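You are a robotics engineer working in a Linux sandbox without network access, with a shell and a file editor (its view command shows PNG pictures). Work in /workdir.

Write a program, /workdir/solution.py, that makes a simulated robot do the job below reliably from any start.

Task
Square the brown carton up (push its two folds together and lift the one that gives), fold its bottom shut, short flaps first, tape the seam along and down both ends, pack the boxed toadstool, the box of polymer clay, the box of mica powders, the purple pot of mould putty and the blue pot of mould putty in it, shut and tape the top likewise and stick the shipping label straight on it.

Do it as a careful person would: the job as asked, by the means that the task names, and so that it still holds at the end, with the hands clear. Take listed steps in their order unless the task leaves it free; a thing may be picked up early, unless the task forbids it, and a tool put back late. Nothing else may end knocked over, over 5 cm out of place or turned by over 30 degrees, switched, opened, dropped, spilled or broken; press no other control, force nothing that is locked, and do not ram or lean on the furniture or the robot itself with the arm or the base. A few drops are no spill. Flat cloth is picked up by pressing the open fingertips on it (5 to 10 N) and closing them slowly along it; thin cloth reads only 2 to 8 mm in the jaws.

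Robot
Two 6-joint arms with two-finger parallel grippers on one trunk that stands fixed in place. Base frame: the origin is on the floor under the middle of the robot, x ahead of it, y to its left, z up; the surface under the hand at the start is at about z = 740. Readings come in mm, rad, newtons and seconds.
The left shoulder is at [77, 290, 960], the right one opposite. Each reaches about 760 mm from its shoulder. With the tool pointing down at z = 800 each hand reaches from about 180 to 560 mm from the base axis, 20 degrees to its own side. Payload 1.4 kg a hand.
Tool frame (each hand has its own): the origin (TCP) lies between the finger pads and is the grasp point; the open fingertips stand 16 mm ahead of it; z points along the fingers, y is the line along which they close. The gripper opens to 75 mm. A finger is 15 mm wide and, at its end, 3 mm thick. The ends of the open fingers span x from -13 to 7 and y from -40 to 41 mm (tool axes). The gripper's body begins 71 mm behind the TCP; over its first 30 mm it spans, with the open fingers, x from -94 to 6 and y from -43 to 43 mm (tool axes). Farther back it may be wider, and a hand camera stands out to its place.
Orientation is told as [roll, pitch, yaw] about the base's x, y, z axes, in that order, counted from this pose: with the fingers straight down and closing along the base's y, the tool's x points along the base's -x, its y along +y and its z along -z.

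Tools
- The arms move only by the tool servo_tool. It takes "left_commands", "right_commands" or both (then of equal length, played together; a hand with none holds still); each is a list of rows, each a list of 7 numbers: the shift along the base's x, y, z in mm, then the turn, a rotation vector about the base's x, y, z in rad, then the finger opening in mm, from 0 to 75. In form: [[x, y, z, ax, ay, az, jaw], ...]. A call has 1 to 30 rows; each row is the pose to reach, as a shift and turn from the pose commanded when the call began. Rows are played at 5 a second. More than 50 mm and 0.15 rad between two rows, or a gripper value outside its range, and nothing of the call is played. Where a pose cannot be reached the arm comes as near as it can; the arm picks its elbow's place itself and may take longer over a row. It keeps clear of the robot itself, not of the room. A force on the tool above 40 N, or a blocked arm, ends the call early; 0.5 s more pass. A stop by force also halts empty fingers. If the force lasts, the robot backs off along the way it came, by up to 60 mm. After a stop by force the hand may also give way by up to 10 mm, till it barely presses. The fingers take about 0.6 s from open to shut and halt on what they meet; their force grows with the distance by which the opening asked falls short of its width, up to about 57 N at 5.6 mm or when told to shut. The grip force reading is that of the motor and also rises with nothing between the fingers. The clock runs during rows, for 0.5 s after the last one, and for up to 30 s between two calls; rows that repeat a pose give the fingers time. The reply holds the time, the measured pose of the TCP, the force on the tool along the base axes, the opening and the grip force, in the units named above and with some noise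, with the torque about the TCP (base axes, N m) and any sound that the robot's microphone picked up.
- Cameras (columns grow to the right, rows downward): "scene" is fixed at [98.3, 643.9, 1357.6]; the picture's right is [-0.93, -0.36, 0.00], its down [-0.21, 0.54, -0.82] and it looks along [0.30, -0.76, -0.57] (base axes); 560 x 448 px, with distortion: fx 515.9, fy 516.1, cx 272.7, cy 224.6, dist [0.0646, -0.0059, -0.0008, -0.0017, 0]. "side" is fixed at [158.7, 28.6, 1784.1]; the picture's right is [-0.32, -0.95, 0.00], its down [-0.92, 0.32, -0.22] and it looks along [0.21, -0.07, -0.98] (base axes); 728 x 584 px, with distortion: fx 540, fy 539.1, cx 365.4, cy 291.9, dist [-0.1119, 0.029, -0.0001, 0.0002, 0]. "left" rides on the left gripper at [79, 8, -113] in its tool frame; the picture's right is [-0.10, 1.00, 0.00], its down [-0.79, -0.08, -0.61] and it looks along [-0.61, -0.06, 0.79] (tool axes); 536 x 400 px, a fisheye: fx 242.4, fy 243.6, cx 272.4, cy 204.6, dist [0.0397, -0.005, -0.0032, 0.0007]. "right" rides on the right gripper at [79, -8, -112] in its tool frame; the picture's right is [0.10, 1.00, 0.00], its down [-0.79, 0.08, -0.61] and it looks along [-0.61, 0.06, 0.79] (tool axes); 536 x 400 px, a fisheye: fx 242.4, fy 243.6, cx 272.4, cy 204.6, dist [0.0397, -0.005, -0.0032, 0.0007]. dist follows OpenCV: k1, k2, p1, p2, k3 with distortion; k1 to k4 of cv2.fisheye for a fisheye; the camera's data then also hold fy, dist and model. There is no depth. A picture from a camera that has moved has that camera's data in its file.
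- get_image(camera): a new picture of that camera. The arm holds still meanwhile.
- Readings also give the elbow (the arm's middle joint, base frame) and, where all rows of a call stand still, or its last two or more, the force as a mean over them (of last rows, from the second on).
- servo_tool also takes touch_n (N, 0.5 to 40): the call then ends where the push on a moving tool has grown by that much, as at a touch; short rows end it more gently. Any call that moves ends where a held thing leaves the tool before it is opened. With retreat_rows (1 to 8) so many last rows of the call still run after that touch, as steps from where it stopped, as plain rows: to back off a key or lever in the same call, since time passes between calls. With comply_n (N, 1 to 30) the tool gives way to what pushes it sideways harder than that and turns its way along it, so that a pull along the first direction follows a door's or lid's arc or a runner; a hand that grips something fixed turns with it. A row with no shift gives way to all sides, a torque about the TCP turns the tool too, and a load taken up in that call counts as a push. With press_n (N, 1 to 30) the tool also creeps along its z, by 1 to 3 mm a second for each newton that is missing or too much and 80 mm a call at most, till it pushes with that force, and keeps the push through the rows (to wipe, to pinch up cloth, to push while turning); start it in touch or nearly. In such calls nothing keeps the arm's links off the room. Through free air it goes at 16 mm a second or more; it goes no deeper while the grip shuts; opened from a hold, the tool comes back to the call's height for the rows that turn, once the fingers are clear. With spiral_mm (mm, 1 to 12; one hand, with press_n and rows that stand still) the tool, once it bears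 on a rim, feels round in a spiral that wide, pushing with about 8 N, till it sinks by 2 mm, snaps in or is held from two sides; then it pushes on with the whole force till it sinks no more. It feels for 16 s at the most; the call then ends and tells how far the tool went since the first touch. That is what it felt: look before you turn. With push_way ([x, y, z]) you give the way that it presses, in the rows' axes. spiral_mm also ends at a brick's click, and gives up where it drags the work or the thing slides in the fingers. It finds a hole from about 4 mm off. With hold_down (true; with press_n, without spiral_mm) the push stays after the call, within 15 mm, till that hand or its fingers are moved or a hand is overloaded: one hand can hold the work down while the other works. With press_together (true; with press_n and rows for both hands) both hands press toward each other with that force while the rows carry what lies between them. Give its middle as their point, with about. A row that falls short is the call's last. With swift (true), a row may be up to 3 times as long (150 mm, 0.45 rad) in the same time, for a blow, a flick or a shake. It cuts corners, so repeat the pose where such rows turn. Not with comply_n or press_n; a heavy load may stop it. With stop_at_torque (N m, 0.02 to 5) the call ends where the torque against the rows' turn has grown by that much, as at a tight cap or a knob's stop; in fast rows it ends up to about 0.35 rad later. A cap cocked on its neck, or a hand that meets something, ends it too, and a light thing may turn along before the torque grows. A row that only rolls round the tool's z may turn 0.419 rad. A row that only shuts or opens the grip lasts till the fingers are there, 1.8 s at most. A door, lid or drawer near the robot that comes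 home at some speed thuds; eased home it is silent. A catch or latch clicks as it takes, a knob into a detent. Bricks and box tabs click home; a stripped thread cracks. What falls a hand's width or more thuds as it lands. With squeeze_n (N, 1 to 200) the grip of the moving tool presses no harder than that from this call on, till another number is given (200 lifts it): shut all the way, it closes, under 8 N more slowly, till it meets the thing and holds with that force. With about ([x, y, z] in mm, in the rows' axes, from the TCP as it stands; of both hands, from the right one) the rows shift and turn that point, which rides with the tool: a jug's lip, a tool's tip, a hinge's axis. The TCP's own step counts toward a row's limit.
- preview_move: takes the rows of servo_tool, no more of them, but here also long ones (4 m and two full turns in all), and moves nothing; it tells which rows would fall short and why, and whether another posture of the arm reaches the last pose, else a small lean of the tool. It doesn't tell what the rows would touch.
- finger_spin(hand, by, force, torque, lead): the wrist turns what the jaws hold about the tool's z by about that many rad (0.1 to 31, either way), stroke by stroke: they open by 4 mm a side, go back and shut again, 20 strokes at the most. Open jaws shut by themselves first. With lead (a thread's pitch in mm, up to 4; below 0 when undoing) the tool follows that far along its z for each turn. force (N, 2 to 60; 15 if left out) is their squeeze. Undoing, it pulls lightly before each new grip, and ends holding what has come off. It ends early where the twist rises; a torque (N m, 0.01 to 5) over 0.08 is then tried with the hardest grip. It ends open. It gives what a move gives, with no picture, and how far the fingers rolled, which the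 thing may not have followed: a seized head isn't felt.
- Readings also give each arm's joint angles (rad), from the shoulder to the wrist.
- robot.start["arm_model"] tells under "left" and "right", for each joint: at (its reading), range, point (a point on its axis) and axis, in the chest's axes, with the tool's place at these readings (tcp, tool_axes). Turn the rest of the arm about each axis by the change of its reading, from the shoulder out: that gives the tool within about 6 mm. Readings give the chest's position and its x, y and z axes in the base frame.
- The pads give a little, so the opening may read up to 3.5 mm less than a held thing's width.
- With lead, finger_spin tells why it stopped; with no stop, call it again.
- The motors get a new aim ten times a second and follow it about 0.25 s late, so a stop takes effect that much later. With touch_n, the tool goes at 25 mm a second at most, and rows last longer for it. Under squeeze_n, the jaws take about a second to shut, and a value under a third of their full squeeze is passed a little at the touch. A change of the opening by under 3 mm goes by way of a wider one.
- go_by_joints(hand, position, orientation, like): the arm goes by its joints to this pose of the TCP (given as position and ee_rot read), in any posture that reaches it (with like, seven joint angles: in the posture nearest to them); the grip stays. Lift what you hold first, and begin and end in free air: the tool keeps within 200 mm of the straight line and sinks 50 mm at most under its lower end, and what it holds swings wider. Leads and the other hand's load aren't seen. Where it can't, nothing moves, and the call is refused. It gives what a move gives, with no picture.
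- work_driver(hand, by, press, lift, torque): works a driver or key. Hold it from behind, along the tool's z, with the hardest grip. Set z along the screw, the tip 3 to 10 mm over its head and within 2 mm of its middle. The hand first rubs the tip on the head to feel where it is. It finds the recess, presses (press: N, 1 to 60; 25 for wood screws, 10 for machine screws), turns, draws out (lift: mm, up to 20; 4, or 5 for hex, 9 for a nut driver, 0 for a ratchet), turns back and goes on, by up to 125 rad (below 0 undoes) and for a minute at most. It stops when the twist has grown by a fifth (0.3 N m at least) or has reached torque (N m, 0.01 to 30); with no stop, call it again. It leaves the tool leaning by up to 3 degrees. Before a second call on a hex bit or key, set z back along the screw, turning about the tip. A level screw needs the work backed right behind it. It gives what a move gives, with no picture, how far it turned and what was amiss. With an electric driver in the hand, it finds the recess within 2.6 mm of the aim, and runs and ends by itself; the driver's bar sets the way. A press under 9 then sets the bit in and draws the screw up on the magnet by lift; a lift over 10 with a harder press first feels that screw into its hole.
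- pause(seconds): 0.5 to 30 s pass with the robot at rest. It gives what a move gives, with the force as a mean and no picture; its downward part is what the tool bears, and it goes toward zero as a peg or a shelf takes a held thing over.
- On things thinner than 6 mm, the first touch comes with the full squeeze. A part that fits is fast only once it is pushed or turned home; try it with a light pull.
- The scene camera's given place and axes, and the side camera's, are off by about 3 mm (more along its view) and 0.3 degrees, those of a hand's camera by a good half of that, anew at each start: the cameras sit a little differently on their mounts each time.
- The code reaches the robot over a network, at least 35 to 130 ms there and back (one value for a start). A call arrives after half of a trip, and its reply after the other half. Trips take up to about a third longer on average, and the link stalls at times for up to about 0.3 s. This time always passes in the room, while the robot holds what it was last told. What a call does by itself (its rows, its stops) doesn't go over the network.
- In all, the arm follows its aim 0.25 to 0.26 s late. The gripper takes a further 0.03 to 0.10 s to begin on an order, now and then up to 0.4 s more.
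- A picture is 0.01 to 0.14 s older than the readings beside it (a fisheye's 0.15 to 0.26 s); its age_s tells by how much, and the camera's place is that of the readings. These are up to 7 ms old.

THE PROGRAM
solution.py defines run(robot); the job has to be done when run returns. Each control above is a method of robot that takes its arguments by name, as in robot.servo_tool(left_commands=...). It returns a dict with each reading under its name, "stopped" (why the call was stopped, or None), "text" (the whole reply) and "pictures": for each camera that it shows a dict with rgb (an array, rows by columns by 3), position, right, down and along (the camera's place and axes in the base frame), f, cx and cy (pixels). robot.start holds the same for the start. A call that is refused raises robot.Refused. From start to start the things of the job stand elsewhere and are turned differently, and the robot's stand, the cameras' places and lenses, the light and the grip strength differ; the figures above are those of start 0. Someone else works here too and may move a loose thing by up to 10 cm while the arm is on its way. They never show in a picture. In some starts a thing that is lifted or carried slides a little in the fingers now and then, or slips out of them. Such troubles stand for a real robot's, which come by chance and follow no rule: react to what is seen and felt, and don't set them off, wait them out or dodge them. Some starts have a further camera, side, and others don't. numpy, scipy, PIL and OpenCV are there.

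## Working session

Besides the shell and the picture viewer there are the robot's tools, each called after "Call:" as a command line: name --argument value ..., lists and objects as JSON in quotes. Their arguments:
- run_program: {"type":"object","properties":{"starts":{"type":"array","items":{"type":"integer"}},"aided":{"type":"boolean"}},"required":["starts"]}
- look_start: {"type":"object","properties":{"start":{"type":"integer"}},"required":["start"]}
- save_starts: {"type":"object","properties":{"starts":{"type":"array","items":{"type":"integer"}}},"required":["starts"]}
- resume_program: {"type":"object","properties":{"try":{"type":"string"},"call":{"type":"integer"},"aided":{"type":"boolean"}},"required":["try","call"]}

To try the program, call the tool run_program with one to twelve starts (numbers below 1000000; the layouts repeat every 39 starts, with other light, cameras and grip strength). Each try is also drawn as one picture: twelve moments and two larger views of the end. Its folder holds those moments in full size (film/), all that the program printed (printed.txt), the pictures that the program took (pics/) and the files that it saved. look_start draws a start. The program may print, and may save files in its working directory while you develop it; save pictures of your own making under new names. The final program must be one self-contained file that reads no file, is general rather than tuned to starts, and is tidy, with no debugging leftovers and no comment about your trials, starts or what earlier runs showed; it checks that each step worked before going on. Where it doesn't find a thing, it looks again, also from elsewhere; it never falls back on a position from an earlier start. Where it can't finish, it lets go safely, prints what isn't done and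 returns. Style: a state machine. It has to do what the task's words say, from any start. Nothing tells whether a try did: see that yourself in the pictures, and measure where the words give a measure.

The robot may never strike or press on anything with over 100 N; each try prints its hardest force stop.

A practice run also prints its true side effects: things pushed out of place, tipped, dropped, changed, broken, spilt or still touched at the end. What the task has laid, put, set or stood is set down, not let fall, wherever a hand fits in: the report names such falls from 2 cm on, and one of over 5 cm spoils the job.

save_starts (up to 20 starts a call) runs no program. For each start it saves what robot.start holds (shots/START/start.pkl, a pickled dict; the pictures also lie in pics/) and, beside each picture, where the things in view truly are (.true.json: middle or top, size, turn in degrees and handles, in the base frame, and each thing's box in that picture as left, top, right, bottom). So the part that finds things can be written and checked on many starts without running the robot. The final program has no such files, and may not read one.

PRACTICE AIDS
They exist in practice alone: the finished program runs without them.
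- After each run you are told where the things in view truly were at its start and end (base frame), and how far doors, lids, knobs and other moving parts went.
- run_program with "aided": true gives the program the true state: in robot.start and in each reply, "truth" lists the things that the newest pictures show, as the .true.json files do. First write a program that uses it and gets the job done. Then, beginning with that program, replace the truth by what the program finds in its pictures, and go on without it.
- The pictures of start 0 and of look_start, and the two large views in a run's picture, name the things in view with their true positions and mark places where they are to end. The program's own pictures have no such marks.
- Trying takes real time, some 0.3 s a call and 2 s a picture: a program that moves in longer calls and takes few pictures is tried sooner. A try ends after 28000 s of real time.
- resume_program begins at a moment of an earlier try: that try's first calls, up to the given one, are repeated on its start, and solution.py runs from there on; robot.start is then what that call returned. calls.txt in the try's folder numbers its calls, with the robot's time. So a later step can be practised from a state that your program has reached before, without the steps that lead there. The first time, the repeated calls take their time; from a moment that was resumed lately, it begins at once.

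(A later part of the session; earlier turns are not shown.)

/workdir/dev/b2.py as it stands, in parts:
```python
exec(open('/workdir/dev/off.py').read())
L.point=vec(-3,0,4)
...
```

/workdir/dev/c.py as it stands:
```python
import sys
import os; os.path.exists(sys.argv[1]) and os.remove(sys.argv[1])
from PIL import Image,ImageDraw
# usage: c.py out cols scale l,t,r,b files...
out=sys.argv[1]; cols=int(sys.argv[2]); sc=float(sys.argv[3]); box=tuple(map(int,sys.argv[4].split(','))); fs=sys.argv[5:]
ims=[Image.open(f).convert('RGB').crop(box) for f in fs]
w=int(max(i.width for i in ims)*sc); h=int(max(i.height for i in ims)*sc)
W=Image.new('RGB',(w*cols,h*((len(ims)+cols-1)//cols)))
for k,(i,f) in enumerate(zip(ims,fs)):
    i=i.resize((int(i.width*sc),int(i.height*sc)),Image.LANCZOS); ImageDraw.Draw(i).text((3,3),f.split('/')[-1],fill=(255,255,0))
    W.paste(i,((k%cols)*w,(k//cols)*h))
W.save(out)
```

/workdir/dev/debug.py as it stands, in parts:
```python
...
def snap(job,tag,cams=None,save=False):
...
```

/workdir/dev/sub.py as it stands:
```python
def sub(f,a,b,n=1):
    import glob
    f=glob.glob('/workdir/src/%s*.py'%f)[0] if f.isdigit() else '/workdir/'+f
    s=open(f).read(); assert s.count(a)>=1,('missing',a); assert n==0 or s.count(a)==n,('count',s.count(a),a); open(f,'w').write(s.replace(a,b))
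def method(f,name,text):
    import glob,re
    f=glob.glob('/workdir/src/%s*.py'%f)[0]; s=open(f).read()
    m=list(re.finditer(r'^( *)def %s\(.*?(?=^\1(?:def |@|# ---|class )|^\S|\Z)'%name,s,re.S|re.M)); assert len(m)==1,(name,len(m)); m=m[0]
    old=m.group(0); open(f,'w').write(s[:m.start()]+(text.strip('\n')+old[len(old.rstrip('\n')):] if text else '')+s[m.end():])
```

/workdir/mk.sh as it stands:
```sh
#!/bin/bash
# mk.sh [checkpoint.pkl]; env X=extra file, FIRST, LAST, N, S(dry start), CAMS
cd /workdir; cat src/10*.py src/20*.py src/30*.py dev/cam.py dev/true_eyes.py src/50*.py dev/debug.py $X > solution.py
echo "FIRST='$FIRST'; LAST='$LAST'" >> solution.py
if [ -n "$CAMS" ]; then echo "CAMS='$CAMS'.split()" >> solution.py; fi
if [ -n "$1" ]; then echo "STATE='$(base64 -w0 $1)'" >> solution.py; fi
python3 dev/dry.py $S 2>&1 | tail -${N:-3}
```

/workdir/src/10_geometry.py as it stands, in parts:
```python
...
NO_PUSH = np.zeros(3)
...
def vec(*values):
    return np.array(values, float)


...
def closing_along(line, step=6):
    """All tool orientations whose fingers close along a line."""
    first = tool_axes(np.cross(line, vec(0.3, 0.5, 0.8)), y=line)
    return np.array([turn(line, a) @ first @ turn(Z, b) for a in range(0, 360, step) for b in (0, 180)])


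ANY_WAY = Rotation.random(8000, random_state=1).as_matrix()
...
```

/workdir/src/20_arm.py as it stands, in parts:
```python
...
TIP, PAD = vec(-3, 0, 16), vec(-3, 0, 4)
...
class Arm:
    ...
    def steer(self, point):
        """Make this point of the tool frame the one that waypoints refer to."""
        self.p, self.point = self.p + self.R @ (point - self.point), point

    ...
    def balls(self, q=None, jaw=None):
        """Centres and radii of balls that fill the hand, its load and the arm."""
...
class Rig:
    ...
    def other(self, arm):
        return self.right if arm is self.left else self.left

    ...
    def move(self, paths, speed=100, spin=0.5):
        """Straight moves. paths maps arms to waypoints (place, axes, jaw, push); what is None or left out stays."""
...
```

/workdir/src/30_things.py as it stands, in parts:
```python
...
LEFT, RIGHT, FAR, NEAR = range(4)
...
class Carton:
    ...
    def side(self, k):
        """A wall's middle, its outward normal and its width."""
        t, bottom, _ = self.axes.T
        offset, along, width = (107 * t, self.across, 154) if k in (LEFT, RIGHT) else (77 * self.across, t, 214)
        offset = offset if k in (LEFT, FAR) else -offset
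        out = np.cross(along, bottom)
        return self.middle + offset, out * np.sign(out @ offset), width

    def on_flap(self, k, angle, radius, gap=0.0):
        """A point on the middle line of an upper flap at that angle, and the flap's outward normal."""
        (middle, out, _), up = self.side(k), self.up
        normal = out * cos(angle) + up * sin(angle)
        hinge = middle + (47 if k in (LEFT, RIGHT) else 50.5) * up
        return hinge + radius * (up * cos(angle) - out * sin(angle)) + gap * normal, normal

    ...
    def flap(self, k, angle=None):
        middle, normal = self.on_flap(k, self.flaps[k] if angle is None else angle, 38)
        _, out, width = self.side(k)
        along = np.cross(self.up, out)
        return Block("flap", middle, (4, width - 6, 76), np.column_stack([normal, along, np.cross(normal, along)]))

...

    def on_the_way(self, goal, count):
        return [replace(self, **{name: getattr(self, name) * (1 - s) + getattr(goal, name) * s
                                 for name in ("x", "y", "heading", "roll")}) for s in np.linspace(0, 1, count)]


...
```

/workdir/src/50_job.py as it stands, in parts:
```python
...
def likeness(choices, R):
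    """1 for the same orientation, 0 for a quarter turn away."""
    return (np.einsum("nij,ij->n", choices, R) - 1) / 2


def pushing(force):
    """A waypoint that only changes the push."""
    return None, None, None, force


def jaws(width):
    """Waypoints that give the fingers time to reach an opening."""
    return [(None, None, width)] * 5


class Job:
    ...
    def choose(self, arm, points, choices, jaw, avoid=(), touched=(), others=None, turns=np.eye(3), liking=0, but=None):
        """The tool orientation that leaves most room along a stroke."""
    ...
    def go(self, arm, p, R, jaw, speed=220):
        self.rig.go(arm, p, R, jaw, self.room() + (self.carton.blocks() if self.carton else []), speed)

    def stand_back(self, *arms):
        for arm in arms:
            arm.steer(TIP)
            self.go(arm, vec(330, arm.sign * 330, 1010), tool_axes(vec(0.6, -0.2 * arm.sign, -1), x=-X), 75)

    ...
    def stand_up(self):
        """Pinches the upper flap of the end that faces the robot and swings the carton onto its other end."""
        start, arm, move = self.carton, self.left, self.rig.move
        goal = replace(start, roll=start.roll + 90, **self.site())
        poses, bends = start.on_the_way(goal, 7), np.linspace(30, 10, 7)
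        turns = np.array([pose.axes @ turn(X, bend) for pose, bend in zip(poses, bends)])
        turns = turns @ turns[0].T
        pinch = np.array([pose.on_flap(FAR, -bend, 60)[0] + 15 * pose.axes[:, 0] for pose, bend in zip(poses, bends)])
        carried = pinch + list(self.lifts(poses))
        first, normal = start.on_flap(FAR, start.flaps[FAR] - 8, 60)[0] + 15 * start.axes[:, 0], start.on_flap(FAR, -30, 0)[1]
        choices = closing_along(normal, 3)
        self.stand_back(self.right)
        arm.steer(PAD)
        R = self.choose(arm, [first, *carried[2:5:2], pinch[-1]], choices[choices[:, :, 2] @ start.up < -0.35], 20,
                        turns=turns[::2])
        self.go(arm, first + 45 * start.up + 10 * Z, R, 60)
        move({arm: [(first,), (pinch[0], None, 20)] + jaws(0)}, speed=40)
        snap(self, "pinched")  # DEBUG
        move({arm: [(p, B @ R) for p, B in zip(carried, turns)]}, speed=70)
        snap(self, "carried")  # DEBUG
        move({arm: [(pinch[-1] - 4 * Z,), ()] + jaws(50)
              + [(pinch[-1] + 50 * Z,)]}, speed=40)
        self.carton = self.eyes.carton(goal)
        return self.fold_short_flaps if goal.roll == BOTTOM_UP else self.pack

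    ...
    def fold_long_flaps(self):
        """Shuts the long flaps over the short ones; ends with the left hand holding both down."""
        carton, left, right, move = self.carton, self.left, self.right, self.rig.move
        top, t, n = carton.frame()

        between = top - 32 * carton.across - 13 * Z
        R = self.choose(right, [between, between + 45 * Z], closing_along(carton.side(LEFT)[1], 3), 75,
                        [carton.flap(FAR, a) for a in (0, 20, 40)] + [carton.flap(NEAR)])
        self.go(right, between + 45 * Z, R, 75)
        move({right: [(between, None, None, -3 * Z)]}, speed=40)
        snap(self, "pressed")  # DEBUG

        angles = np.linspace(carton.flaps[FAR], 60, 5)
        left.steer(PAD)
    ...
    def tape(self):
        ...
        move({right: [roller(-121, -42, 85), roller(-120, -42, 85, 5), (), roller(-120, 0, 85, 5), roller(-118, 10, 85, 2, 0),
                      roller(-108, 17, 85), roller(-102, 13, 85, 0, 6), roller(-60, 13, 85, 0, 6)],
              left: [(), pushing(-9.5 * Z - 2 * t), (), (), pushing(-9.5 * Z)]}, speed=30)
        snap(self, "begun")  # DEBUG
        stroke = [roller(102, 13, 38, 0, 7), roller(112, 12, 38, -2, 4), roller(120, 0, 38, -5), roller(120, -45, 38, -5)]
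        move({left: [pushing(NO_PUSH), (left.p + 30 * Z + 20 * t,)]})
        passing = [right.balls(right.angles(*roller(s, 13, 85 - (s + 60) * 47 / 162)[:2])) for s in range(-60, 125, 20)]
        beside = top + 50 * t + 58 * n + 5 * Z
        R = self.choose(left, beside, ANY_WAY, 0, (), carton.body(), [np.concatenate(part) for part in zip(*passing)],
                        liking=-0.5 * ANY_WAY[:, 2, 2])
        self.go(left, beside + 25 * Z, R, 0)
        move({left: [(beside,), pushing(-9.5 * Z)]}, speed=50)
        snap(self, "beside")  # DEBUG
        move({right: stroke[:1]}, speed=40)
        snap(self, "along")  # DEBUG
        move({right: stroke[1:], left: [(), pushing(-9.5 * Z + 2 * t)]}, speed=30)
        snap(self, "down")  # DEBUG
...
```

```bash
cd /workdir && for i in 16 17 18; do echo "--- e$i"; cat dev/e$i.py | cut -c1-260; done; for r in runs/01[6-9]* runs/02[0-2]*; do echo $r; cut -c1-200 $r/printed.txt | head -8; done
```

```text
--- e16
def run(robot):
    robot,rig,L,R,D=begin(robot); D.snap('go',('side',))
    c,t,n=frame(D); W=world(D); C=carton(D); H=918
    def at(a,ang,f=3,s=0,r=66):
        return (c+s*t+a.sign*n*(77-r*sin(ang)+6*cos(ang))+Z*(H+r*cos(ang)+4*sin(ang)),None,None,-f*(Z*sin(ang)+a.sign*n*cos(ang))*np.clip(ang/45,0,1))
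    p=c-25*n+Z*905; K=closing_along(t,3)
    sweep=[carton(D,back=g)[-1] for g in (0,20,40)]+[C[3]]
    sc=R.rate(np.array([p,p+45*Z]),K[:,None],75,W+sweep); k=sc.argmax(); print(sc[k],K[k][:,2]@n,K[k][:,0]@n)
    rig.go(R,p+45*Z,K[k],75,W+C)
    rig.move({R:[(p,None,None,-3*Z),(p-40*Z+5*n,None,None,-5*Z)]},speed=40); D.snap('pushed',('side','right','scene'))
    K=ANY_WAY; ob=R.balls()
    sc=np.min([L.rate(at(L,g)[0][None],K[:,None],0,W,carton(D,back=g,left=90,right=90),ob if g<70 else None) for g in (-12,20,40,90)],0); k=sc.argmax(); print(sc[k],K[k][:,2],K[k][:,0])
    rig.go(L,at(L,-12)[0],K[k],0,W+C)
    for g in (10,20,30,45):
        rig.move({L:[at(L,h,6) for h in (g-5,g)],R:[(None,None,None,-5*Z+n*min(g/7,4))]},speed=50); D.snap('f%d'%g,('side','scene'))
    rig.move({L:[at(L,h,6) for h in (55,60)],R:[(p,None,None,-2*Z+3*n),(p+45*Z-10*n,None,None,NO_PUSH)]}); D.snap('out'); rig.go(R,c-130*n+1010*Z,tool_axes(n-Z,x=-n),0,W+carton(D)); rig.move({L:[at(L,h,7) for h in (70,80,90)]}); D.snap('back'); D.save('back')
    if D.T['back bottom flap']['now']<50: return
    c,t,n=frame(D); ob=L.balls()
    sc=np.min([R.rate(at(R,g,s=-10)[0][None],K[:,None],0,W,carton(D,front=g,left=90,right=90,back=90),ob) for g in (0,30,60,90)],0); k=sc.argmax(); print(sc[k],K[k][:,2],K[k][:,0])
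    rig.go(R,at(R,-20,s=-10)[0],K[k],0,W+carton(D))
    for g in (30,60,90):
        rig.move({R:[at(R,h,6,-10) for h in (g-20,g-10,g)],L:[(None,None,None,-12*Z-3*n*cos(g))]},speed=50); D.snap('f%d'%g,('side','scene'))
    rig.move({R:[(None,None,None,-9*Z)]}); rig.wait(30); D.snap('shut'); D.save('shut')
    rig.move({a:[at(a,g,0,s) for g in (90,70,50,30,10)] for a,s in((L,0),(R,-10))}); D.snap('rel'); D.save('rel')
--- e17
def run(robot):
    robot,rig,L,R,D=begin(robot); D.snap('go',('side',))
    c,t,n=frame(D); W=world(D); C=carton(D); H=918
    def at(a,ang,f=3,s=0,r=66):
        return (c+s*t+a.sign*n*(77-r*sin(ang)+6*cos(ang))+Z*(H+r*cos(ang)+4*sin(ang)),None,None,-f*(Z*sin(ang)+a.sign*n*cos(ang))*np.clip(ang/45,0,1))
    p=c-32*n+Z*905; K=closing_along(t,3)
    sweep=[carton(D,back=g)[-1] for g in (0,20,40)]+[C[3]]
    sc=R.rate(np.array([p,p+45*Z]),K[:,None],75,W+sweep); k=sc.argmax(); print(sc[k],K[k][:,2]@n,K[k][:,0]@n)
    rig.go(R,p+45*Z,K[k],75,W+C)
    rig.move({R:[(p,None,None,-3*Z)]},speed=40); D.snap('pushed',('side',))
    L.steer(vec(-3,0,4)); G=np.arange(0,76,15); B=np.array([turn(np.cross(n,Z),g) for g in G]); P=c+77*n+H*Z+90*t+B@Z*58
    K=closing_along(n,5); sc=L.rate(P,B@K[:,None],6,W,C[:1],R.balls())-.5*K[:,:,2]@t; k=sc.argmax(); print(sc[k],K[k][:,2],K[k][:,0])
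    rig.go(L,P[0]-45*K[k][:,2],K[k],45,W+C)
    rig.move({L:[(P[0],),(),(None,None,0),(),(),(),()]},speed=50); D.snap('pinch')
    for i in range(1,5):
        rig.move({L:[(P[i],B[i]@K[k],None,-Z*min(i+1,5))]},speed=50); D.snap('f%d'%G[i],('side','scene'))
    rig.move({R:[(p+45*Z-10*n,None,None,NO_PUSH)],L:[(P[5],B[5]@K[k])]}); D.snap('out'); D.save('back')
    c,t,n=frame(D); ob=L.balls(); K=ANY_WAY
    sc=np.min([R.rate(at(R,g)[0][None],K[:,None],0,W,carton(D,front=g,left=90,right=90,back=80),ob) for g in (-15,30,60,90)],0); k=sc.argmax(); print(sc[k],K[k][:,2],K[k][:,0])
    rig.go(R,at(R,-15)[0],K[k],0,W+carton(D))
    for g in (30,60,90):
        rig.move({R:[at(R,h,7,r=60) for h in (g-20,g-10,g)],L:[(None,None,None,-5*Z-4*n*cos(g))]},speed=50); D.snap('g%d'%g,('side','scene'))
    D.save('both')
--- e18
def run(robot):
    robot,rig,L,R,D=begin(robot)
    c,t,n=frame(D); W=world(D); H=918
    def at(a,ang,f=3,s=0,r=66):
        return (c+s*t+a.sign*n*(77-r*sin(ang)+6*cos(ang))+Z*(H+r*cos(ang)+4*sin(ang)),None,None,-f*(Z*sin(ang)+a.sign*n*cos(ang))*np.clip(ang/45,0,1))
    rig.go(R,c-90*n+1020*Z,tool_axes(n-Z,x=-n),0,W+carton(D,front=0)); D.snap('up',('side',))
    c,t,n=frame(D); ob=L.balls(); K=ANY_WAY
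    sc=np.min([R.rate(at(R,g,s=-30)[0][None],K[:,None],0,W,carton(D,front=g,left=90,right=90,back=80),ob) for g in (-15,30,60,90)],0)+.3*K[:,:,2]@t; k=sc.argmax(); print(sc[k],K[k][:,2],K[k][:,0])
    rig.go(R,at(R,-20,s=-30)[0],K[k],0,W+carton(D))
    for g in (30,60,90):
        rig.move({R:[at(R,h,7,-30,r=60) for h in (g-20,g-10,g)],L:[(None,None,None,-5*Z-4*n*cos(g))]},speed=50); D.snap('g%d'%g,('side','scene'))
    rig.move({R:[(None,None,None,-12*Z)],L:[(None,None,12,NO_PUSH),(),(),(L.p+45*t,)]},speed=50); D.snap('let'); D.save('both')
    c,t,n=frame(D); L.steer(TIP); G=(15,30,45,60,75,90); P=np.array([at(L,g,s=60,r=66-g/8)[0]-24*n for g in G]); K=np.concatenate([closing_along(turn(Z,a)@n) for a in(-20,0,20)])
    sc=L.rate(P,K[:,None],45,W,carton(D)[:1],R.balls()); k=sc.argmax(); print(sc[k],K[k][:,2],K[k][:,0])
    rig.go(L,P[0]+25*Z,K[k],45,W+carton(D))
    for p,g in zip(P,G):
        rig.move({L:[(p,None,None,at(L,g,g/10)[3])],R:[(None,None,None,-12*Z+g/10*cos(g)*n)]},speed=50); D.snap('h%d'%g,('side','scene'))
    rig.move({L:[(None,None,None,-17*Z)],R:[(None,None,None,NO_PUSH),(R.p+50*Z-50*n,)]}); D.snap('shut'); D.save('shut')
runs/016_start1
ready bbf=0 bw=97 fbf=0.1 lbf=1.4 lw=83 rbf=1.4 rtf=-0 rw=83 ([342, -65, 866], -69.0, 90) l d[-0.3  0.3 -0.1] F[-2.  3. -2.] w0 r d[ 0.7  1.3 -1.9] F[10.  0.  4.] w0
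f60 bbf=-3 bw=142.8 fbf=-6.5 lbf=9.8 ltf=1.3 lw=37.2 rbf=5.7 rw=37.2 ([356, -47, 866], -39.0, 90) l d[-1.2  5.8  4.8] F[-5.  6.  1.] w0 r d[ 14.7 -10.8   7.4] F[ 7. -3.  4.] w0
rel bbf=-1.4 bw=122.2 fbf=-1.4 lbf=1.5 ltf=1.3 lw=57.8 rbf=1.5 rw=57.8 ([353, -65, 866], -38.0, 90) l d[ 0.6 -0.9  0.6] F[ 3. -2.  1.] w0 r d[ 0.4 -0.8 -1.5] F[-11.   0.  -4.] w0
f90 bbf=-1.1 bw=160.9 fbf=-1.9 lbf=3.1 ltf=1.2 lw=19.1 rbf=2.3 rw=19.1 ([340, -45, 866], -26.0, 90) l d[2.4 2.4 5.9] F[2. 0. 5.] w0 r d[15.2 -4.9 15.1] F[ 5. -3.  6.] w0
rel bbf=-0.3 bw=130.6 fbf=-0.2 lbf=1.4 ltf=1.2 lw=49.4 rbf=1.4 rw=49.4 ([331, -61, 866], -19.0, 90) l d[-1.5  0.7 -2.6] F[ 4. -4.  1.] w0 r d[ 0.1 -0.8 -0.5] F[-7.  0. -3.] w0
f120 bbf=2.6 bw=157.7 fbf=3.1 ftf=0.6 lbf=-1.7 lw=22.3 rbf=-1.1 rw=22.3 ([345, -84, 866], 4.0, 90) l d[10.9 -8.2 18. ] F[ 1. -0.  5.] w0 r d[3.3 0.6 4.7] F[4. 0. 3.] w0
rel bbf=1.4 bw=128.9 fbf=1.5 ftf=0.6 lbf=-1.3 lw=51.1 rbf=-1.1 rw=51.1 ([404, -129, 866], 14.0, 90) l d[ 1.1 -1.  -0.4] F[ 5. -4.  1.] w0 r d[-0.7 -0.5  0.4] F[-6. -0. -3.] w0
f150 bbf=2.2 btf=-0.1 bw=148.8 fbf=2.2 ftf=0.6 lbf=-1.2 lw=31.2 rw=31.2 ([387, -99, 866], 27.0, 90) l d[ 9.2 -5.  16.4] F[ 0. -0.  3.] w0 r d[1.2 3.6 0.6] F[5. 0. 2.] w0
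runs/017_start1
f0 bbf=0 bw=97.6 fbf=0.1 lbf=1.6 ltf=1.3 lw=82.4 rbf=1.6 rw=82.4 ([342, -64, 866], -68.0, 90) l d[-1.6  0.6 -2.5] F[-4.  3. -3.] w50 r d[ 1.7 -1.4 -1.2] F[-8. -1. -3.] w50
f10 bbf=0 bw=96.2 fbf=0.1 lbf=5.3 ltf=1.3 lw=83.8 rbf=6 rw=83.8 ([345, -69, 866], -68.0, 90) l d[-2.1  2.8 -1.9] F[-5.  5. -3.] w50 r d[ 5.4 -4.8  1. ] F[-1. -2. -0.] w50
f20 bbf=0 bw=96.4 fbf=0.1 lbf=11.7 ltf=1.3 lw=83.7 rbf=10.9 rw=83.6 ([346, -69, 866], -67.0, 90) l d[-3.6  5.3 -1.5] F[-4.  4. -0.] w50 r d[ 8.9 -9.6  1.6] F[-9. -4. -3.] w50
f30 bbf=0 bw=96.6 fbf=0.1 lbf=19.6 ltf=1.3 lw=83.4 rbf=17.4 rw=83.4 ([346, -69, 866], -67.0, 90) l d[-5.2  6.5 -0.9] F[-6.  7. -1.] w50 r d[ 12.1 -12.2   2.4] F[-4. -5. -2.] w50
f45 bbf=-0.9 bw=96.5 fbf=-1.4 lbf=33.8 ltf=1.3 lw=83.5 rbf=30.5 rw=83.5 ([346, -69, 866], -67.0, 90) l d[-5.3  5.5  0.9] F[-5.  5.  0.] w50 r d[ 13.3 -12.6   4. ] F[ 4. -5.  2.] w50
f60 bbf=-2.2 bw=96.3 fbf=-2.6 lbf=43.1 ltf=1.3 lw=83.7 rbf=40.7 rw=83.7 ([347, -68, 866], -67.0, 90) l d[-1.7 -1.4 11.5] F[-2.  4.  7.] w50 r d[10.8 -5.  13.1] F[ 0. -4.  3.] w50
rel bbf=-1.5 bw=93.6 fbf=-1.5 lbf=21.9 lw=86.4 rbf=18.6 rtf=-0 rw=86.4 ([346, -69, 866], -68.0, 90) l d[ 0.7 -0.2 -0.3] F[ 5. -4.  2.] w50 r d[ 0.  -0.6 -1.7] F[5. 1. 1.] w50
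f90 bbf=-1.5 bw=93.6 fbf=-2.4 lbf=67.8 ltf=1.3 lw=86.4 rbf=61.2 rw=86.4 ([347, -66, 866], -68.0, 90) l d[ 0.4  0.7 14.4] F[-1.  3.  9.] w50 r d[ 3.8 -3.1 17. ] F[ 2. -3.  8.] w50
runs/018_start1
f110 bbf=-1.4 btf=1 bw=92.6 fbf=-1.5 ftf=0.7 lbf=122.2 ltf=1.3 lw=87.4 rbf=52.7 ([347, -68, 866], -68.0, 90) l d[-4.2  6.7 -2.9] F[ 8. -6.  7.] w30 r d[-1.1 -0.7 -1.3] F[3. 0. 2.] w50
f125 bbf=-1.4 btf=0.9 bw=93.5 fbf=-1.5 ftf=0.8 lbf=133.9 ltf=1.3 lw=86.5 rbf=52.6 ([343, -61, 866], -69.0, 90) l d[-4.   4.9 -5.8] F[ 5. -5.  4.] w30 r d[-0.8 -0.7 -1. ] F[ 4. -0.  1.] w50
f140 bbf=-1.4 btf=0.8 bw=93.6 fbf=-1.4 ftf=0.8 lbf=135.2 ltf=1.3 lw=86.4 rbf=52.5 ([332, -38, 867], -73.0, 90) l d[-6.1  8.7 -5.8] F[ 5. -6.  3.] w30 r d[-0.8 -0.7 -1. ] F[3. 0. 1.] w50
rel bbf=-1.4 bw=92.6 fbf=-1.4 ftf=0.6 lbf=86.4 ltf=1.3 lw=87.4 rbf=39.9 rw=87.4 ([336, -36, 866], -74.0, 90) l d[ 2.8 -1.6 -2.8] F[ 5. -7.  2.] w30 r d[-1.1 -0.7 -0.6] F[3. 0. 2.] w50
f110 bbf=-1.4 btf=0.8 bw=92.5 fbf=-1.4 ftf=0.6 lbf=74.6 rbf=124.7 rtf=-0 rw=87.5 ([336, -36, 866], -74.0, 90) l d[-1.   0.1 -1.4] F[ 4. -3.  3.] w30 r d[-0.3 -3.6  4. ] F[ 2.  2. 10.] w30
f125 bbf=-1.4 btf=0.8 bw=93 fbf=-1.4 ftf=0.7 lbf=74.5 rbf=140 rtf=-0 rw=87 ([340, -56, 880], -73.0, 90) l d[-1.   0.1 -1.4] F[ 3. -3.  2.] w30 r d[-0.4 -6.2 -4.2] F[2. 2. 5.] w30
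f140 bbf=-1.4 btf=0.8 bw=92.9 fbf=-1.4 ftf=0.7 lbf=77.3 rbf=135 rtf=-0 rw=87.1 ([344, -84, 866], -72.0, 90) l d[-1.   0.1 -1.4] F[ 3. -3.  2.] w30 r d[-3.1 -7.3 -7.6] F[3. 4. 3.] w30
f150 bbf=-1.4 btf=0.8 bw=92.7 fbf=-1.4 ftf=0.6 lbf=80.3 rbf=136.1 rtf=-0 rw=87.3 ([347, -90, 866], -73.0, 90) l d[-1.   0.1 -1.4] F[ 3. -4.  3.] w30 r d[-1.7 -7.1 -6.4] F[1. 3. 4.] w30
runs/019_start1
ready bbf=-1.3 bw=92.6 fbf=-1.4 ftf=0.6 lbf=74.6 lw=87.4 rbf=91.7 rw=87.4 ([351, -99, 866], -75.0, 90) l d[ 5.5 -2.6 24.5] F[-8.  5.  2.] w30 r d[-0.6 -0.1 -2.7] F[-1.  2.  3.] w60
f20 bbf=13.3 bw=90.8 fbf=7.9 ftf=0.3 lbf=74.9 lw=89.2 rbf=81 rw=89.2 ([351, -103, 866], -73.0, 90) l d[13.2  2.3 20.9] F[4. 4. 0.] w30 r d[-0.8 -3.3  1.3] F[-10.  -4.   0.] w60
NOTE 121.2 stopped in row 4 (left hand): the arm was blocked (hand on something outside); the commanded pose is now the measured one []
f40 bbf=3.2 bw=91.2 fbf=3.7 ftf=-1.5 lbf=74.6 lw=88.8 rbf=80.1 rw=88.8 ([361, -102, 866], -73.0, 90) l d[0. 0. 0.] F[1. 0. 0.] w30 r d[0. 0. 0.] F[-2. -1.  1.] w60
NOTE 124.3 stopped in row 9 (left hand): the arm was blocked (hand on something outside); the commanded pose is now the measured one []
f55 bbf=-0.3 bw=92.5 fbf=0.9 ftf=-1.4 lbf=74.6 lw=87.5 rbf=80.2 rw=87.5 ([368, -99, 867], -71.0, 90) l d[0. 0. 0.] F[ 1. -1.  0.] w30 r d[0. 0. 0.] F[ 0. -1.  0.] w60
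rel bbf=-0.3 btf=1.2 bw=92.6 fbf=0.2 lbf=74.6 lw=87.4 rbf=80 rw=87.4 ([364, -100, 866], -67.0, 90) l d[-0.3  1.2 -1.6] F[ 4. -3. -0.] w30 r d[6.8 2.7 2.5] F[ 2. -1. -2.] w60
L90 bbf=-0.3 btf=-0.8 bw=92.6 fbf=-0.7 lbf=129.3 lw=87.4 rbf=80 rw=87.4 ([340, -93, 867], -61.0, 90) l d[-10.8  12.9 -37.8] F[2. 1. 7.] w30 r d[6.8 2.7 2.5] F[ 1. -0. -3.] w60
runs/020_start1
runs/021_start1
left hand would fall short: row 2 (row 2: joint 4 at its end (1 is at the shoulder); short by 830.0 mm and 0.0 rad; no clear posture reaches the last pose from here)
left 1.4754247734518025 [ 0.1 -0.9 -0.4]
right 1.423841974635249 [ 0.3  0.8 -0.5]
moved lbf=74 lw=89 rbf=80 ([364, -23, 866], -50.0, 90) l d[0 0 0] F[ 2 -2 -4] w60 r d[-1  0  1] F[-11   2   1] w60
CK moved 89
left 1.0762362665483585 [ 0.  -0.9 -0.5] [-0.3  0.5 -0.8]
right 1.1373970194777014 [ 0.7  0.6 -0.5] [-0.4 -0.3 -0.9]
ready lbf=74 lw=89 rbf=80 ([364, -23, 866], -50.0, 90) l d[-3  1 -8] F[ 3  1 -1] w0 r d[-2 -1 -2] F[0 2 3] w60
runs/022_start1
go btf=6 lbf=75 lw=88 rbf=80 ([371, -21, 866], -48.0, 90) l d[ 0  1 -1] F[-10  -1  -4] w0 r d[2 1 1] F[3 2 1] w60
spread lbf=70 lw=88 rbf=75 ([368, -18, 866], -47.0, 90) l d[1 1 0] F[-6 -1 -2] w0 r d[0 0 5] F[3 3 2] w57
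pushed lbf=74 lw=88 rbf=79 ([368, -18, 866], -47.0, 90) l d[1 1 0] F[-7 -1 -1] w0 r d[ 0  0 18] F[2 2 9] w52
1.0035019960986513 [ 0.3 -0.8 -0.5] [-0.1  0.4 -0.9]
f15 bbf=5 ftf=4 lbf=74 lw=88 rbf=79 ([366, -20, 866], -47.0, 90) l d[ 1  6 -3] F[10  4  2] w0 r d[-3 -2 17] F[ 1  2 10] w52
f30 bbf=7 ftf=6 lbf=74 lw=88 rbf=80 ([363, -23, 866], -46.0, 90) l d[9 9 0] F[2 7 1] w0 r d[-6 -4 17] F[ 2  2 10] w52
f60 bbf=9 ftf=9 lbf=74 lw=89 rbf=80 ([361, -25, 866], -46.0, 90) l d[21 16  6] F[6 4 4] w0 r d[-9 -8 16] F[2 0 9] w52
f90 bbf=11 ftf=11 lbf=74 lw=89 rbf=80 ([360, -27, 865], -45.0, 90) l d[26 17  9] F[2 3 6] w0 r d[-10  -9  16] F[ 1  0 10] w52
```

```bash
cd /workdir && cat > /tmp/ed.py <<'EOF'
import sys; sys.path.insert(0,'/workdir/dev')
from sub import *
method('50','fold_short_flaps','''
    def pinch_flap(self, arm, k, along, others):
        """Takes hold of a standing flap's upper edge."""
        carton = self.carton
        p, normal = carton.on_flap(k, carton.flaps[k], 60)
        p, choices = p + along * carton.axes[:, 0], closing_along(normal, 3)
        arm.steer(PAD)
        R = self.choose(arm, [p, p + 45 * Z], choices[choices[:, 2, 2] < -0.55], 20, others=others)
        self.go(arm, p + 45 * Z, R, 55)
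        self.rig.move({arm: [(p,), ()] + jaws(0)}, speed=50)

    def bend_short_flap(self, arm, k, held):
        """Bends a short flap in so far that it stays nearly level, while the other hand holds a long flap."""
        carton, holder = self.carton, self.rig.other(arm)
        angles = (min(carton.flaps[k], 40) - 18, 50, 90, 136)
        self.stand_back(holder)
        arm.steer(TIP)

        def tip(angle):
            squared = np.clip(angle / 60, 0, 1)
            bent = carton.sheared(carton.corner + squared * (88 - carton.corner), held)
            p, normal = bent.on_flap(k, angle, 60 - max(angle, 0) / 25, 6)
            aside = (1 - squared) * (bent.side(held)[0] - bent.middle) / 3
            return p + aside, -normal * max(angle, 0) / 28, bent.with_flap(k, angle).boards()

        axes, passing = [], []
        for angle in angles[::-1]:
            p, _, boards = tip(angle)
            axes.insert(0, self.choose(arm, p, ANY_WAY, 0, (), boards, liking=2 * likeness(ANY_WAY, axes[0]) if axes else 0))
            passing.append(arm.balls(arm.angles(p, axes[0]), 0))
        self.go(arm, tip(angles[0])[0] + 25 * carton.side(k)[1], axes[0], 0)
        self.pinch_flap(holder, held, 35 * holder.sign, all_of(passing))
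        fine = np.linspace(angles[0], angles[-1], 13)
        path = [(tip(a)[0], R, None, tip(a)[1]) for a, R in zip(fine, Slerp(angles, Rotation.from_matrix(axes))(fine).as_matrix())]
        self.rig.move({arm: path, holder: [pushing(push * vec(-0.7, -0.7, 0) - 2 * Z) for *_, push in path]}, speed=50)
        snap(self, "bent")  # DEBUG
        self.rig.move({arm: [(p, R, None, NO_PUSH) for p, R, *_ in path[:4:-1]] + [(path[5][0] + 60 * Z,)],
                       holder: [pushing(NO_PUSH)]}, speed=70)
        self.rig.move({holder: jaws(50) + [(holder.p + 50 * Z,)]})
        self.carton = self.eyes.carton(carton.sheared(87, held).with_flap(k, 76))

    def fold_short_flaps(self):
        for arm, k, held in ((self.right, RIGHT, FAR), (self.left, LEFT, NEAR)):
            if self.carton.flaps[k] < 66:
                self.bend_short_flap(arm, k, held)
                return self.fold_short_flaps
        return self.fold_long_flaps
''')
sub('50','''def pushing(force):''','''def all_of(ball_sets):
    return [np.concatenate(part) for part in zip(*ball_sets)]


def pushing(force):''')
sub('50','[np.concatenate(part) for part in zip(*passing)]','all_of(passing)')
sub('30','''    def on_the_way(''','''    def with_flap(self, k, angle):
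        return replace(self, flaps=self.flaps[:k] + (angle,) + self.flaps[k + 1:])

    def sheared(self, corner, held):
        """What it becomes when the angle between its walls changes while one wall stays."""
        x, y, _ = self.middle + self.side(held)[0] - replace(self, corner=corner).side(held)[0]
        return replace(self, x=x, y=y, corner=corner)

    def on_the_way(''')
sub('50','''        between = top - 32''','''        self.stand_back(left)
        right.steer(TIP)
        between = top - 32''')
EOF
python3 /tmp/ed.py; LAST=tape N=22 ./mk.sh runs/042_start1/ck_38.pkl
```

```text
  rated bend_short_flap right 1.01 [ 0.2 -0.1 -1. ] [ 0.5 -0.8  0.2]
  rated bend_short_flap right 1.00 [ 0.3 -0.2 -0.9] [ 0.5 -0.8  0.3]
  rated bend_short_flap right 1.02 [ 0.2  0.4 -0.9] [ 0.4 -0.9 -0.3]
  rated bend_short_flap right 0.90 [ 0.3  0.5 -0.8] [ 0.4 -0.8 -0.4]
  rated pinch_flap left -5.93 [ 0.6 -0.6 -0.6] [-0.5  0.3 -0.8]
TROUBLE the left hand finds no posture for its work [('fold_short_flaps', 888), ('bend_short_flap', 875), ('pinch_flap', 851), ('choose', 700)]
time 7.1000000000000005 cpu 0.3518972396850586
```

```bash
cd /workdir && cat > /tmp/ed.py <<'EOF'
import sys; sys.path.insert(0,'/workdir/dev')
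from sub import *
sub('50','def pinch_flap(self, arm, k, along, others):','def pinch_flap(self, arm, k):')
sub('50','''Takes hold of a standing flap's upper edge."""''','''Takes hold of a long flap's upper edge, leaning away from the other hand."""''')
sub('50','''        p, choices = p + along * carton.axes[:, 0], closing_along(normal, 3)
''','''        own_side, choices = arm.sign * carton.axes[:, 0], closing_along(normal, 3)
        p, choices = p + 60 * own_side, choices[choices[:, 2, 2] < -0.5]
''')
sub('50','choices[choices[:, 2, 2] < -0.55], 20, others=others)','''choices, 20, [carton.flap(LEFT), carton.flap(RIGHT)],
                        liking=-choices[:, :, 2] @ own_side)''')
sub('50','''        self.stand_back(holder)
        arm.steer(TIP)
''','''        self.stand_back(arm)
        self.pinch_flap(holder, held)
''')
sub('50','''        axes, passing = [], []
''','''        axes = []
''')
sub('50','''ANY_WAY, 0, (), boards, liking''','''ANY_WAY, 0, (), boards, holder.balls(),
                                       liking''')
sub('50','''            passing.append(arm.balls(arm.angles(p, axes[0]), 0))
''','')
sub('50','''        self.pinch_flap(holder, held, 35 * holder.sign, all_of(passing))
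''','')
sub('50','+ 25 * carton.side(k)[1], axes[0], 0)','+ 10 * carton.side(k)[1], axes[0], 0)')
EOF
python3 /tmp/ed.py; LAST=tape N=22 ./mk.sh runs/042_start1/ck_38.pkl
```

```text
  rated pinch_flap left 1.05 [ 0.6 -0.6 -0.5] [-0.5  0.3 -0.8]
  rated bend_short_flap right 1.00 [ 0.1  0.2 -1. ] [ 0.5 -0.9 -0.1]
  rated bend_short_flap right 0.90 [ 0.2  0.2 -1. ] [ 0.5 -0.9 -0.1]
  rated bend_short_flap right 1.02 [ 0.2  0.4 -0.9] [ 0.4 -0.9 -0.3]
  rated bend_short_flap right 0.90 [ 0.3  0.5 -0.8] [ 0.4 -0.8 -0.4]
TROUBLE the right hand cannot reach [ 541. -114. 1019.] [('fold_short_flaps', 889), ('bend_short_flap', 881), ('move', 379)]
time 17.599999999999998 cpu 0.7714509963989258
```

```bash
cd /workdir && cat > /tmp/ed.py <<'EOF'
import sys; sys.path.insert(0,'/workdir/dev')
from sub import *
sub('50','''path[:4:-1]] + [(path[5][0] + 60 * Z,)],
                       holder: [pushing(NO_PUSH)]}, speed=70)
''','''path[:3:-1]], holder: [pushing(NO_PUSH)]}, speed=70)
        self.carton = carton.sheared(87, held).with_flap(k, 76)
        self.stand_back(arm)
''')
sub('50','self.eyes.carton(carton.sheared(87, held).with_flap(k, 76))','self.eyes.carton(self.carton)')
EOF
python3 /tmp/ed.py; LAST=tape N=22 ./mk.sh runs/042_start1/ck_38.pkl
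```

```text
  rated pinch_flap left 1.05 [ 0.6 -0.6 -0.5] [-0.5  0.3 -0.8]
  rated bend_short_flap right 1.00 [ 0.1  0.2 -1. ] [ 0.5 -0.9 -0.1]
  rated bend_short_flap right 0.90 [ 0.2  0.2 -1. ] [ 0.5 -0.9 -0.1]
  rated bend_short_flap right 1.02 [ 0.2  0.4 -0.9] [ 0.4 -0.9 -0.3]
  rated bend_short_flap right 0.90 [ 0.3  0.5 -0.8] [ 0.4 -0.8 -0.4]
  rated pinch_flap right 0.95 [ 0.5 -0.4 -0.8] [-0.6  0.5 -0.6]
  rated bend_short_flap left 1.00 [ 0.2 -0.5 -0.9] [-0.7  0.6 -0.5]
  rated bend_short_flap left 1.04 [ 0.4 -0.6 -0.7] [-0.4  0.6 -0.7]
  rated bend_short_flap left 1.15 [ 0.4 -0.7 -0.6] [-0.5  0.4 -0.8]
  rated bend_short_flap left 1.04 [ 0.7 -0.7 -0.3] [-0.3  0.1 -0.9]
  rated fold_long_flaps right 0.45 [ 0.2  0.2 -1. ] [-0.7 -0.7 -0.3]
  rated fold_long_flaps left 0.07 [ 0.8 -0.6  0. ] [ 0. -0. -1.]
  rated fold_long_flaps right 1.04 [ 0.2  0.3 -0.9] [-0.6 -0.7 -0.4]
  rated fold_long_flaps left 1.03 [ 0.7 -0.6 -0.5] [-0.4  0.3 -0.9]
time 108.8 cpu 4.348901271820068
```

Call:
resume_program --try "042_start1" --call 38 --aided true

```text
start 1: the program ran to its end; ended at 113 s after 15 calls; force stops 0; side effects: none; picture: runs/043_start1/film.png
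truly, at the start (base frame, mm): brown carton middle [505.0, 35.0, 742.0], turned -90.0 degrees; boxed toadstool middle [611.0, 346.0, 761.0], turned 155.0 degrees; brown carton inside top [460.0, 35.0, 818.0], turned -90.0 degrees; box of polymer clay middle [553.0, 222.0, 757.0], turned -32.0 degrees; box of mica powders middle [638.0, 186.0, 756.0], turned -100.0 degrees; pot of mould putty middle [460.0, 227.0, 761.0], turned 107.0 degrees; pot of mould putty middle [417.0, 336.0, 761.0], turned 16.0 degrees; shipping label middle [675.0, -285.0, 815.0], turned -90.0 degrees; brown carton left bottom flap middle [420.0, 65.0, 748.0], turned to 0.0 degrees (shut 90.0, open 0.0); red tape gun middle [469.0, -378.0, 769.0], turned 6.0 degrees; brown carton front bottom flap middle [416.0, 35.0, 742.0], turned to 0.0 degrees (shut 90.0, open 0.0); brown carton left wall middle [505.0, 65.0, 748.0], turned to 2.0 degrees (shut 90.0, open 0.0); brown carton left top flap middle [590.0, 65.0, 748.0], turned to 0.0 degrees (shut 90.0, open 0.0); brown carton right bottom flap middle [420.0, -145.0, 744.0], turned to -0.0 degrees (shut 90.0, open 0.0); brown carton front top flap middle [594.0, 35.0, 742.0], turned to 0.0 degrees (shut 90.0, open 0.0); brown carton back bottom flap middle [416.0, -115.0, 751.0], turned to 0.0 degrees (shut 90.0, open 0.0)
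truly, at the end (base frame, mm): brown carton middle [394.0, -97.0, 866.0], turned -40.0 degrees; boxed toadstool middle [611.0, 346.0, 761.0], turned 155.0 degrees; brown carton inside top [443.0, -38.0, 911.0], turned -40.0 degrees; box of polymer clay middle [553.0, 222.0, 757.0], turned -32.0 degrees; box of mica powders middle [639.0, 195.0, 756.0], turned -101.0 degrees; pot of mould putty middle [460.0, 227.0, 761.0], turned 107.0 degrees; pot of mould putty middle [417.0, 336.0, 761.0], turned 16.0 degrees; shipping label middle [675.0, -285.0, 815.0], turned -90.0 degrees; brown carton back bottom flap middle [533.0, -25.0, 955.0], turned to -5.3 degrees (shut 90.0, open 0.0); brown carton left bottom flap middle [381.0, 6.0, 951.0], turned to 0.0 degrees (shut 90.0, open 0.0); brown carton front bottom flap middle [394.0, -97.0, 955.0], turned to 0.2 degrees (shut 90.0, open 0.0); brown carton back wall middle [531.0, -28.0, 866.0], turned to 114.2 degrees (shut 90.0, open 0.0); brown carton right bottom flap middle [542.0, -126.0, 951.0], turned to 9.7 degrees (shut 90.0, open 0.0); brown carton left wall middle [381.0, 6.0, 866.0], turned to 65.8 degrees (shut 90.0, open 0.0); brown carton right wall middle [545.0, -131.0, 866.0], turned to 65.8 degrees (shut 90.0, open 0.0); brown carton back top flap middle [531.0, -28.0, 778.0], turned to -0.4 degrees (shut 90.0, open 0.0)
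truly, parts that move: brown carton left bottom flap turns from 90 (shut) to 0 (open) degrees: 0 at the start, 0 to 0 on the way, 0 at the end; brown carton front bottom flap turns from 90 (shut) to 0 (open) degrees: 0 at the start, 0 to 0.2 on the way, 0.2 at the end; brown carton left wall turns from 90 (shut) to 0 (open) degrees: 2 at the start, 2 to 77.7 on the way, 65.8 at the end; brown carton left top flap turns from 90 (shut) to 0 (open) degrees: 0 at the start, 0 to 0.2 on the way, 0.2 at the end; brown carton right bottom flap turns from 90 (shut) to 0 (open) degrees: -0 at the start, -0 to 22.6 on the way, 9.7 at the end; brown carton front top flap turns from 90 (shut) to 0 (open) degrees: 0 at the start, 0 to 0.1 on the way, 0.1 at the end; brown carton back bottom flap turns from 90 (shut) to 0 (open) degrees: 0 at the start, -17.6 to 0 on the way, -5.3 at the end; brown carton right wall turns from 90 (shut) to 0 (open) degrees: 77.7 at the start, 56.5 to 77.7 on the way, 65.8 at the end
9 bent bb=-7 lw=68 rb=23 (397,-99,866|140,90) l(0,0,-1)w2 r(49,-13,57)w0 
10 carton bb=-5 lw=66 rb=10 (394,-97,866|140,90) l(0,-1,-2)w50 r(0,2,0)w74 
TROUBLE unexpected [('fold_short_flaps', 890), ('bend_short_flap', 885), ('carton', 643)]
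```

```bash
cd /workdir && ls runs/043_start1/film | tr '\n' ' '; tail -15 runs/043_start1/calls.txt | tr '\n' ';'; python3 dev/c.py /tmp/m.png 3 1.6 60,20,330,260 runs/043_start1/film/0[4-8]*.png runs/043_start1/s09*scene.png
```

```text
00_50s.png 01_57s.png 02_62s.png 03_69s.png 04_75s.png 05_81s.png 06_94s.png 07_99s.png 08_100s.png 09_107s.png 10_112s.png 11_113s.png 39 81.2 s servo_tool;40 83.5 s servo_tool;41 86.9 s servo_tool;42 91.2 s servo_tool;43 93.5 s servo_tool;44 99.5 s servo_tool;45 99.5 s get_image;46 102.8 s servo_tool;47 106.9 s servo_tool;48 109.9 s servo_tool;49 112.3 s servo_tool;50 112.4 s get_image;51 112.5 s get_image;52 112.6 s get_image;53 112.7 s get_image;
```

View /tmp/m.png

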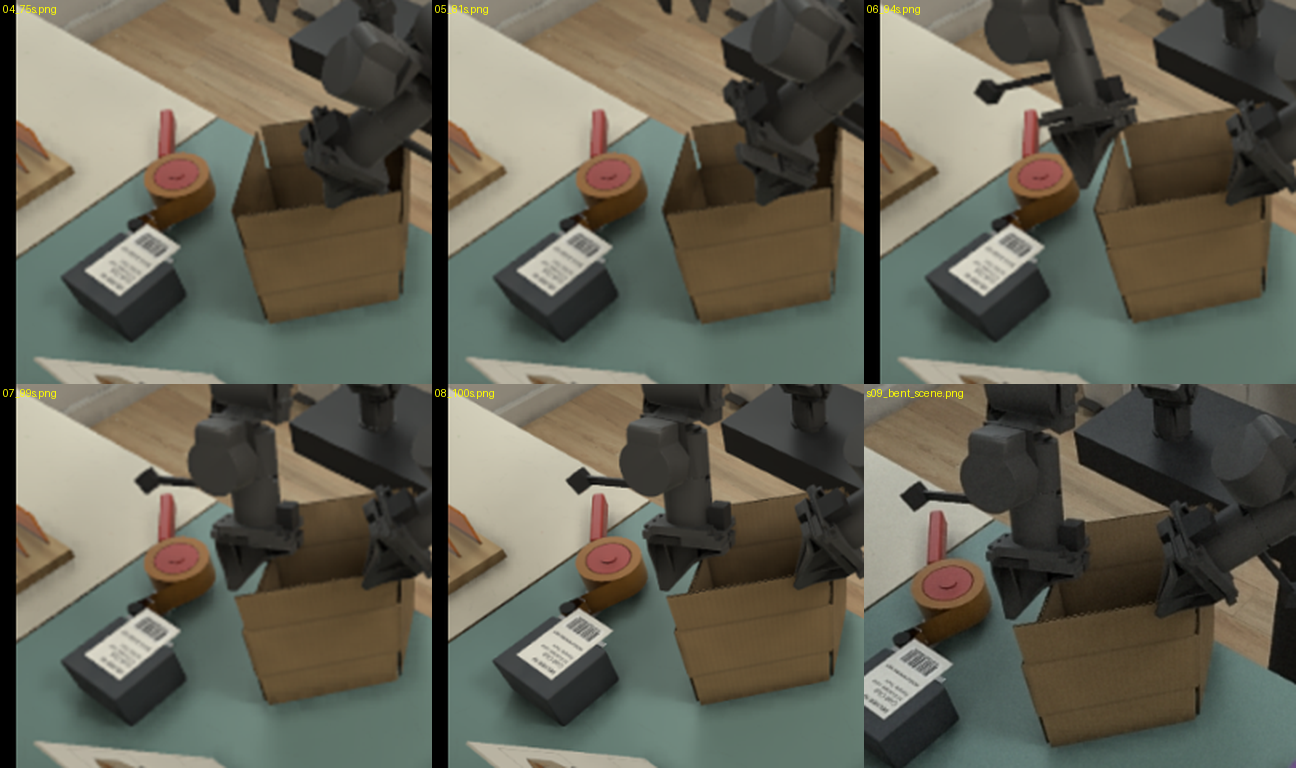

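```bash
cd /workdir && cat > /tmp/ed.py <<'EOF'
import sys; sys.path.insert(0,'/workdir/dev')
from sub import *
method('50','bend_short_flap','''
    def bend_short_flap(self, arm, k):
        """Bends a short flap in so far that it stays nearly level, while the other hand holds the near flap."""
        carton, holder = self.carton, self.rig.other(arm)
        self.stand_back(arm)
        self.pinch_flap(holder, NEAR)

        def tip(angle):
            bent = carton.sheared(np.interp(angle, (0, 30), (carton.corner, 89)), NEAR).with_flap(k, angle)
            p, normal = bent.on_flap(k, angle, 60 - max(angle, 0) / 25, 6)
            return p, -normal * max(angle, 0) / 28, bent

        axes = []
        for angle in (136, 75, 30, 0):
            p, _, bent = tip(angle)
            axes.insert(0, self.choose(arm, p, ANY_WAY, 0, (), bent.boards(), holder.balls(),
                                       liking=2 * likeness(ANY_WAY, axes[0]) if axes else 0))
        angles = np.linspace(min(carton.flaps[k], 40) - 22, 136, 14)
        axes = Slerp((angles[0], 55, 100, 136), Rotation.from_matrix(axes))(angles).as_matrix()
        path = [(tip(a)[0], R, None, tip(a)[1]) for a, R in zip(angles, axes)]
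        self.go(arm, *path[0][:2], 0)
        self.rig.move({arm: path, holder: [pushing(push * vec(-0.7, -0.7, 0) - 2 * Z) for *_, push in path]}, speed=50)
        snap(self, "bent")  # DEBUG
        self.rig.move({arm: [(p, R, None, NO_PUSH) for p, R, *_ in path[:5:-1]], holder: [pushing(NO_PUSH)]}, speed=70)
        self.carton = tip(76)[2]
        self.stand_back(arm)
        self.rig.move({holder: jaws(50) + [(holder.p + 45 * Z,)]})
        self.carton = self.eyes.carton(self.carton)
''')
sub('50','for arm, k, held in ((self.right, RIGHT, FAR), (self.left, LEFT, NEAR)):','for arm, k in ((self.right, RIGHT), (self.left, LEFT)):')
sub('50','self.bend_short_flap(arm, k, held)','self.bend_short_flap(arm, k)')
EOF
python3 /tmp/ed.py; LAST=tape N=22 ./mk.sh runs/042_start1/ck_38.pkl
```

```text
  rated pinch_flap left 1.03 [ 0.6 -0.5 -0.6] [-0.5  0.4 -0.8]
  rated bend_short_flap right 1.03 [ 0.1  0.2 -1. ] [ 0.5 -0.9 -0.1]
  rated bend_short_flap right 1.03 [ 0.2  0.2 -1. ] [ 0.5 -0.9 -0.1]
  rated bend_short_flap right 1.01 [ 0.3  0.5 -0.8] [-0.1 -0.8 -0.5]
  rated bend_short_flap right 1.01 [ 0.3  0.7 -0.6] [-0.3 -0.5 -0.8]
  rated pinch_flap right 0.78 [ 0.5 -0.4 -0.8] [ 0.6 -0.5  0.6]
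  rated bend_short_flap left 0.11 [-0.2 -0.7 -0.7] [ 0.5  0.6 -0.7]
  rated bend_short_flap left 1.02 [ 0.2 -0.9 -0.5] [ 0.8  0.4 -0.4]
  rated bend_short_flap left 1.05 [ 0.2 -0.9 -0.5] [ 0.8  0.4 -0.4]
  rated bend_short_flap left 1.09 [ 0.3 -0.8 -0.5] [ 0.8  0.5 -0.4]
  rated fold_long_flaps right 0.45 [ 0.2  0.2 -1. ] [-0.6 -0.7 -0.3]
  rated fold_long_flaps left 0.00 [ 0.8 -0.6 -0.1] [-0.  0. -1.]
  rated fold_long_flaps right 1.00 [ 0.2  0.2 -1. ] [-0.6 -0.7 -0.3]
  rated fold_long_flaps left 1.04 [ 0.7 -0.6 -0.5] [-0.4  0.3 -0.9]
time 122.40000000000002 cpu 4.489309310913086
```

```bash
cd /workdir && cat > /tmp/ed.py <<'EOF'
import sys; sys.path.insert(0,'/workdir/dev')
from sub import *
sub('50','p, normal = carton.on_flap(k, carton.flaps[k], 60)','p, normal = carton.on_flap(k, -13, 60)')
EOF
python3 /tmp/ed.py; LAST=tape N=22 ./mk.sh runs/042_start1/ck_38.pkl
```

```text
  rated pinch_flap left 1.04 [ 0.7 -0.5 -0.5] [-0.3  0.5 -0.8]
  rated bend_short_flap right 1.03 [ 0.1  0.2 -1. ] [ 0.5 -0.9 -0.1]
  rated bend_short_flap right 1.03 [ 0.2  0.2 -1. ] [ 0.5 -0.9 -0.1]
  rated bend_short_flap right 1.01 [ 0.3  0.5 -0.8] [-0.1 -0.8 -0.5]
  rated bend_short_flap right 1.01 [ 0.3  0.7 -0.6] [-0.3 -0.5 -0.8]
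  rated pinch_flap right 1.01 [ 0.4 -0.  -0.9] [-0.7  0.7 -0.3]
  rated bend_short_flap left 1.04 [ 0.3 -0.2 -0.9] [-0.9  0.3 -0.4]
  rated bend_short_flap left 1.08 [ 0.3 -0.2 -0.9] [-0.9  0.3 -0.4]
  rated bend_short_flap left 1.15 [ 0.5 -0.3 -0.8] [-0.8  0.1 -0.6]
  rated bend_short_flap left 1.01 [ 0.7 -0.3 -0.7] [-0.7  0.1 -0.7]
  rated fold_long_flaps right 0.45 [ 0.2  0.2 -1. ] [-0.6 -0.7 -0.3]
  rated fold_long_flaps left 0.00 [ 0.8 -0.6 -0.1] [-0.  0. -1.]
  rated fold_long_flaps right 1.00 [ 0.2  0.2 -1. ] [-0.6 -0.7 -0.3]
  rated fold_long_flaps left 1.04 [ 0.7 -0.6 -0.5] [-0.4  0.3 -0.9]
time 104.00000000000001 cpu 4.274419069290161
```

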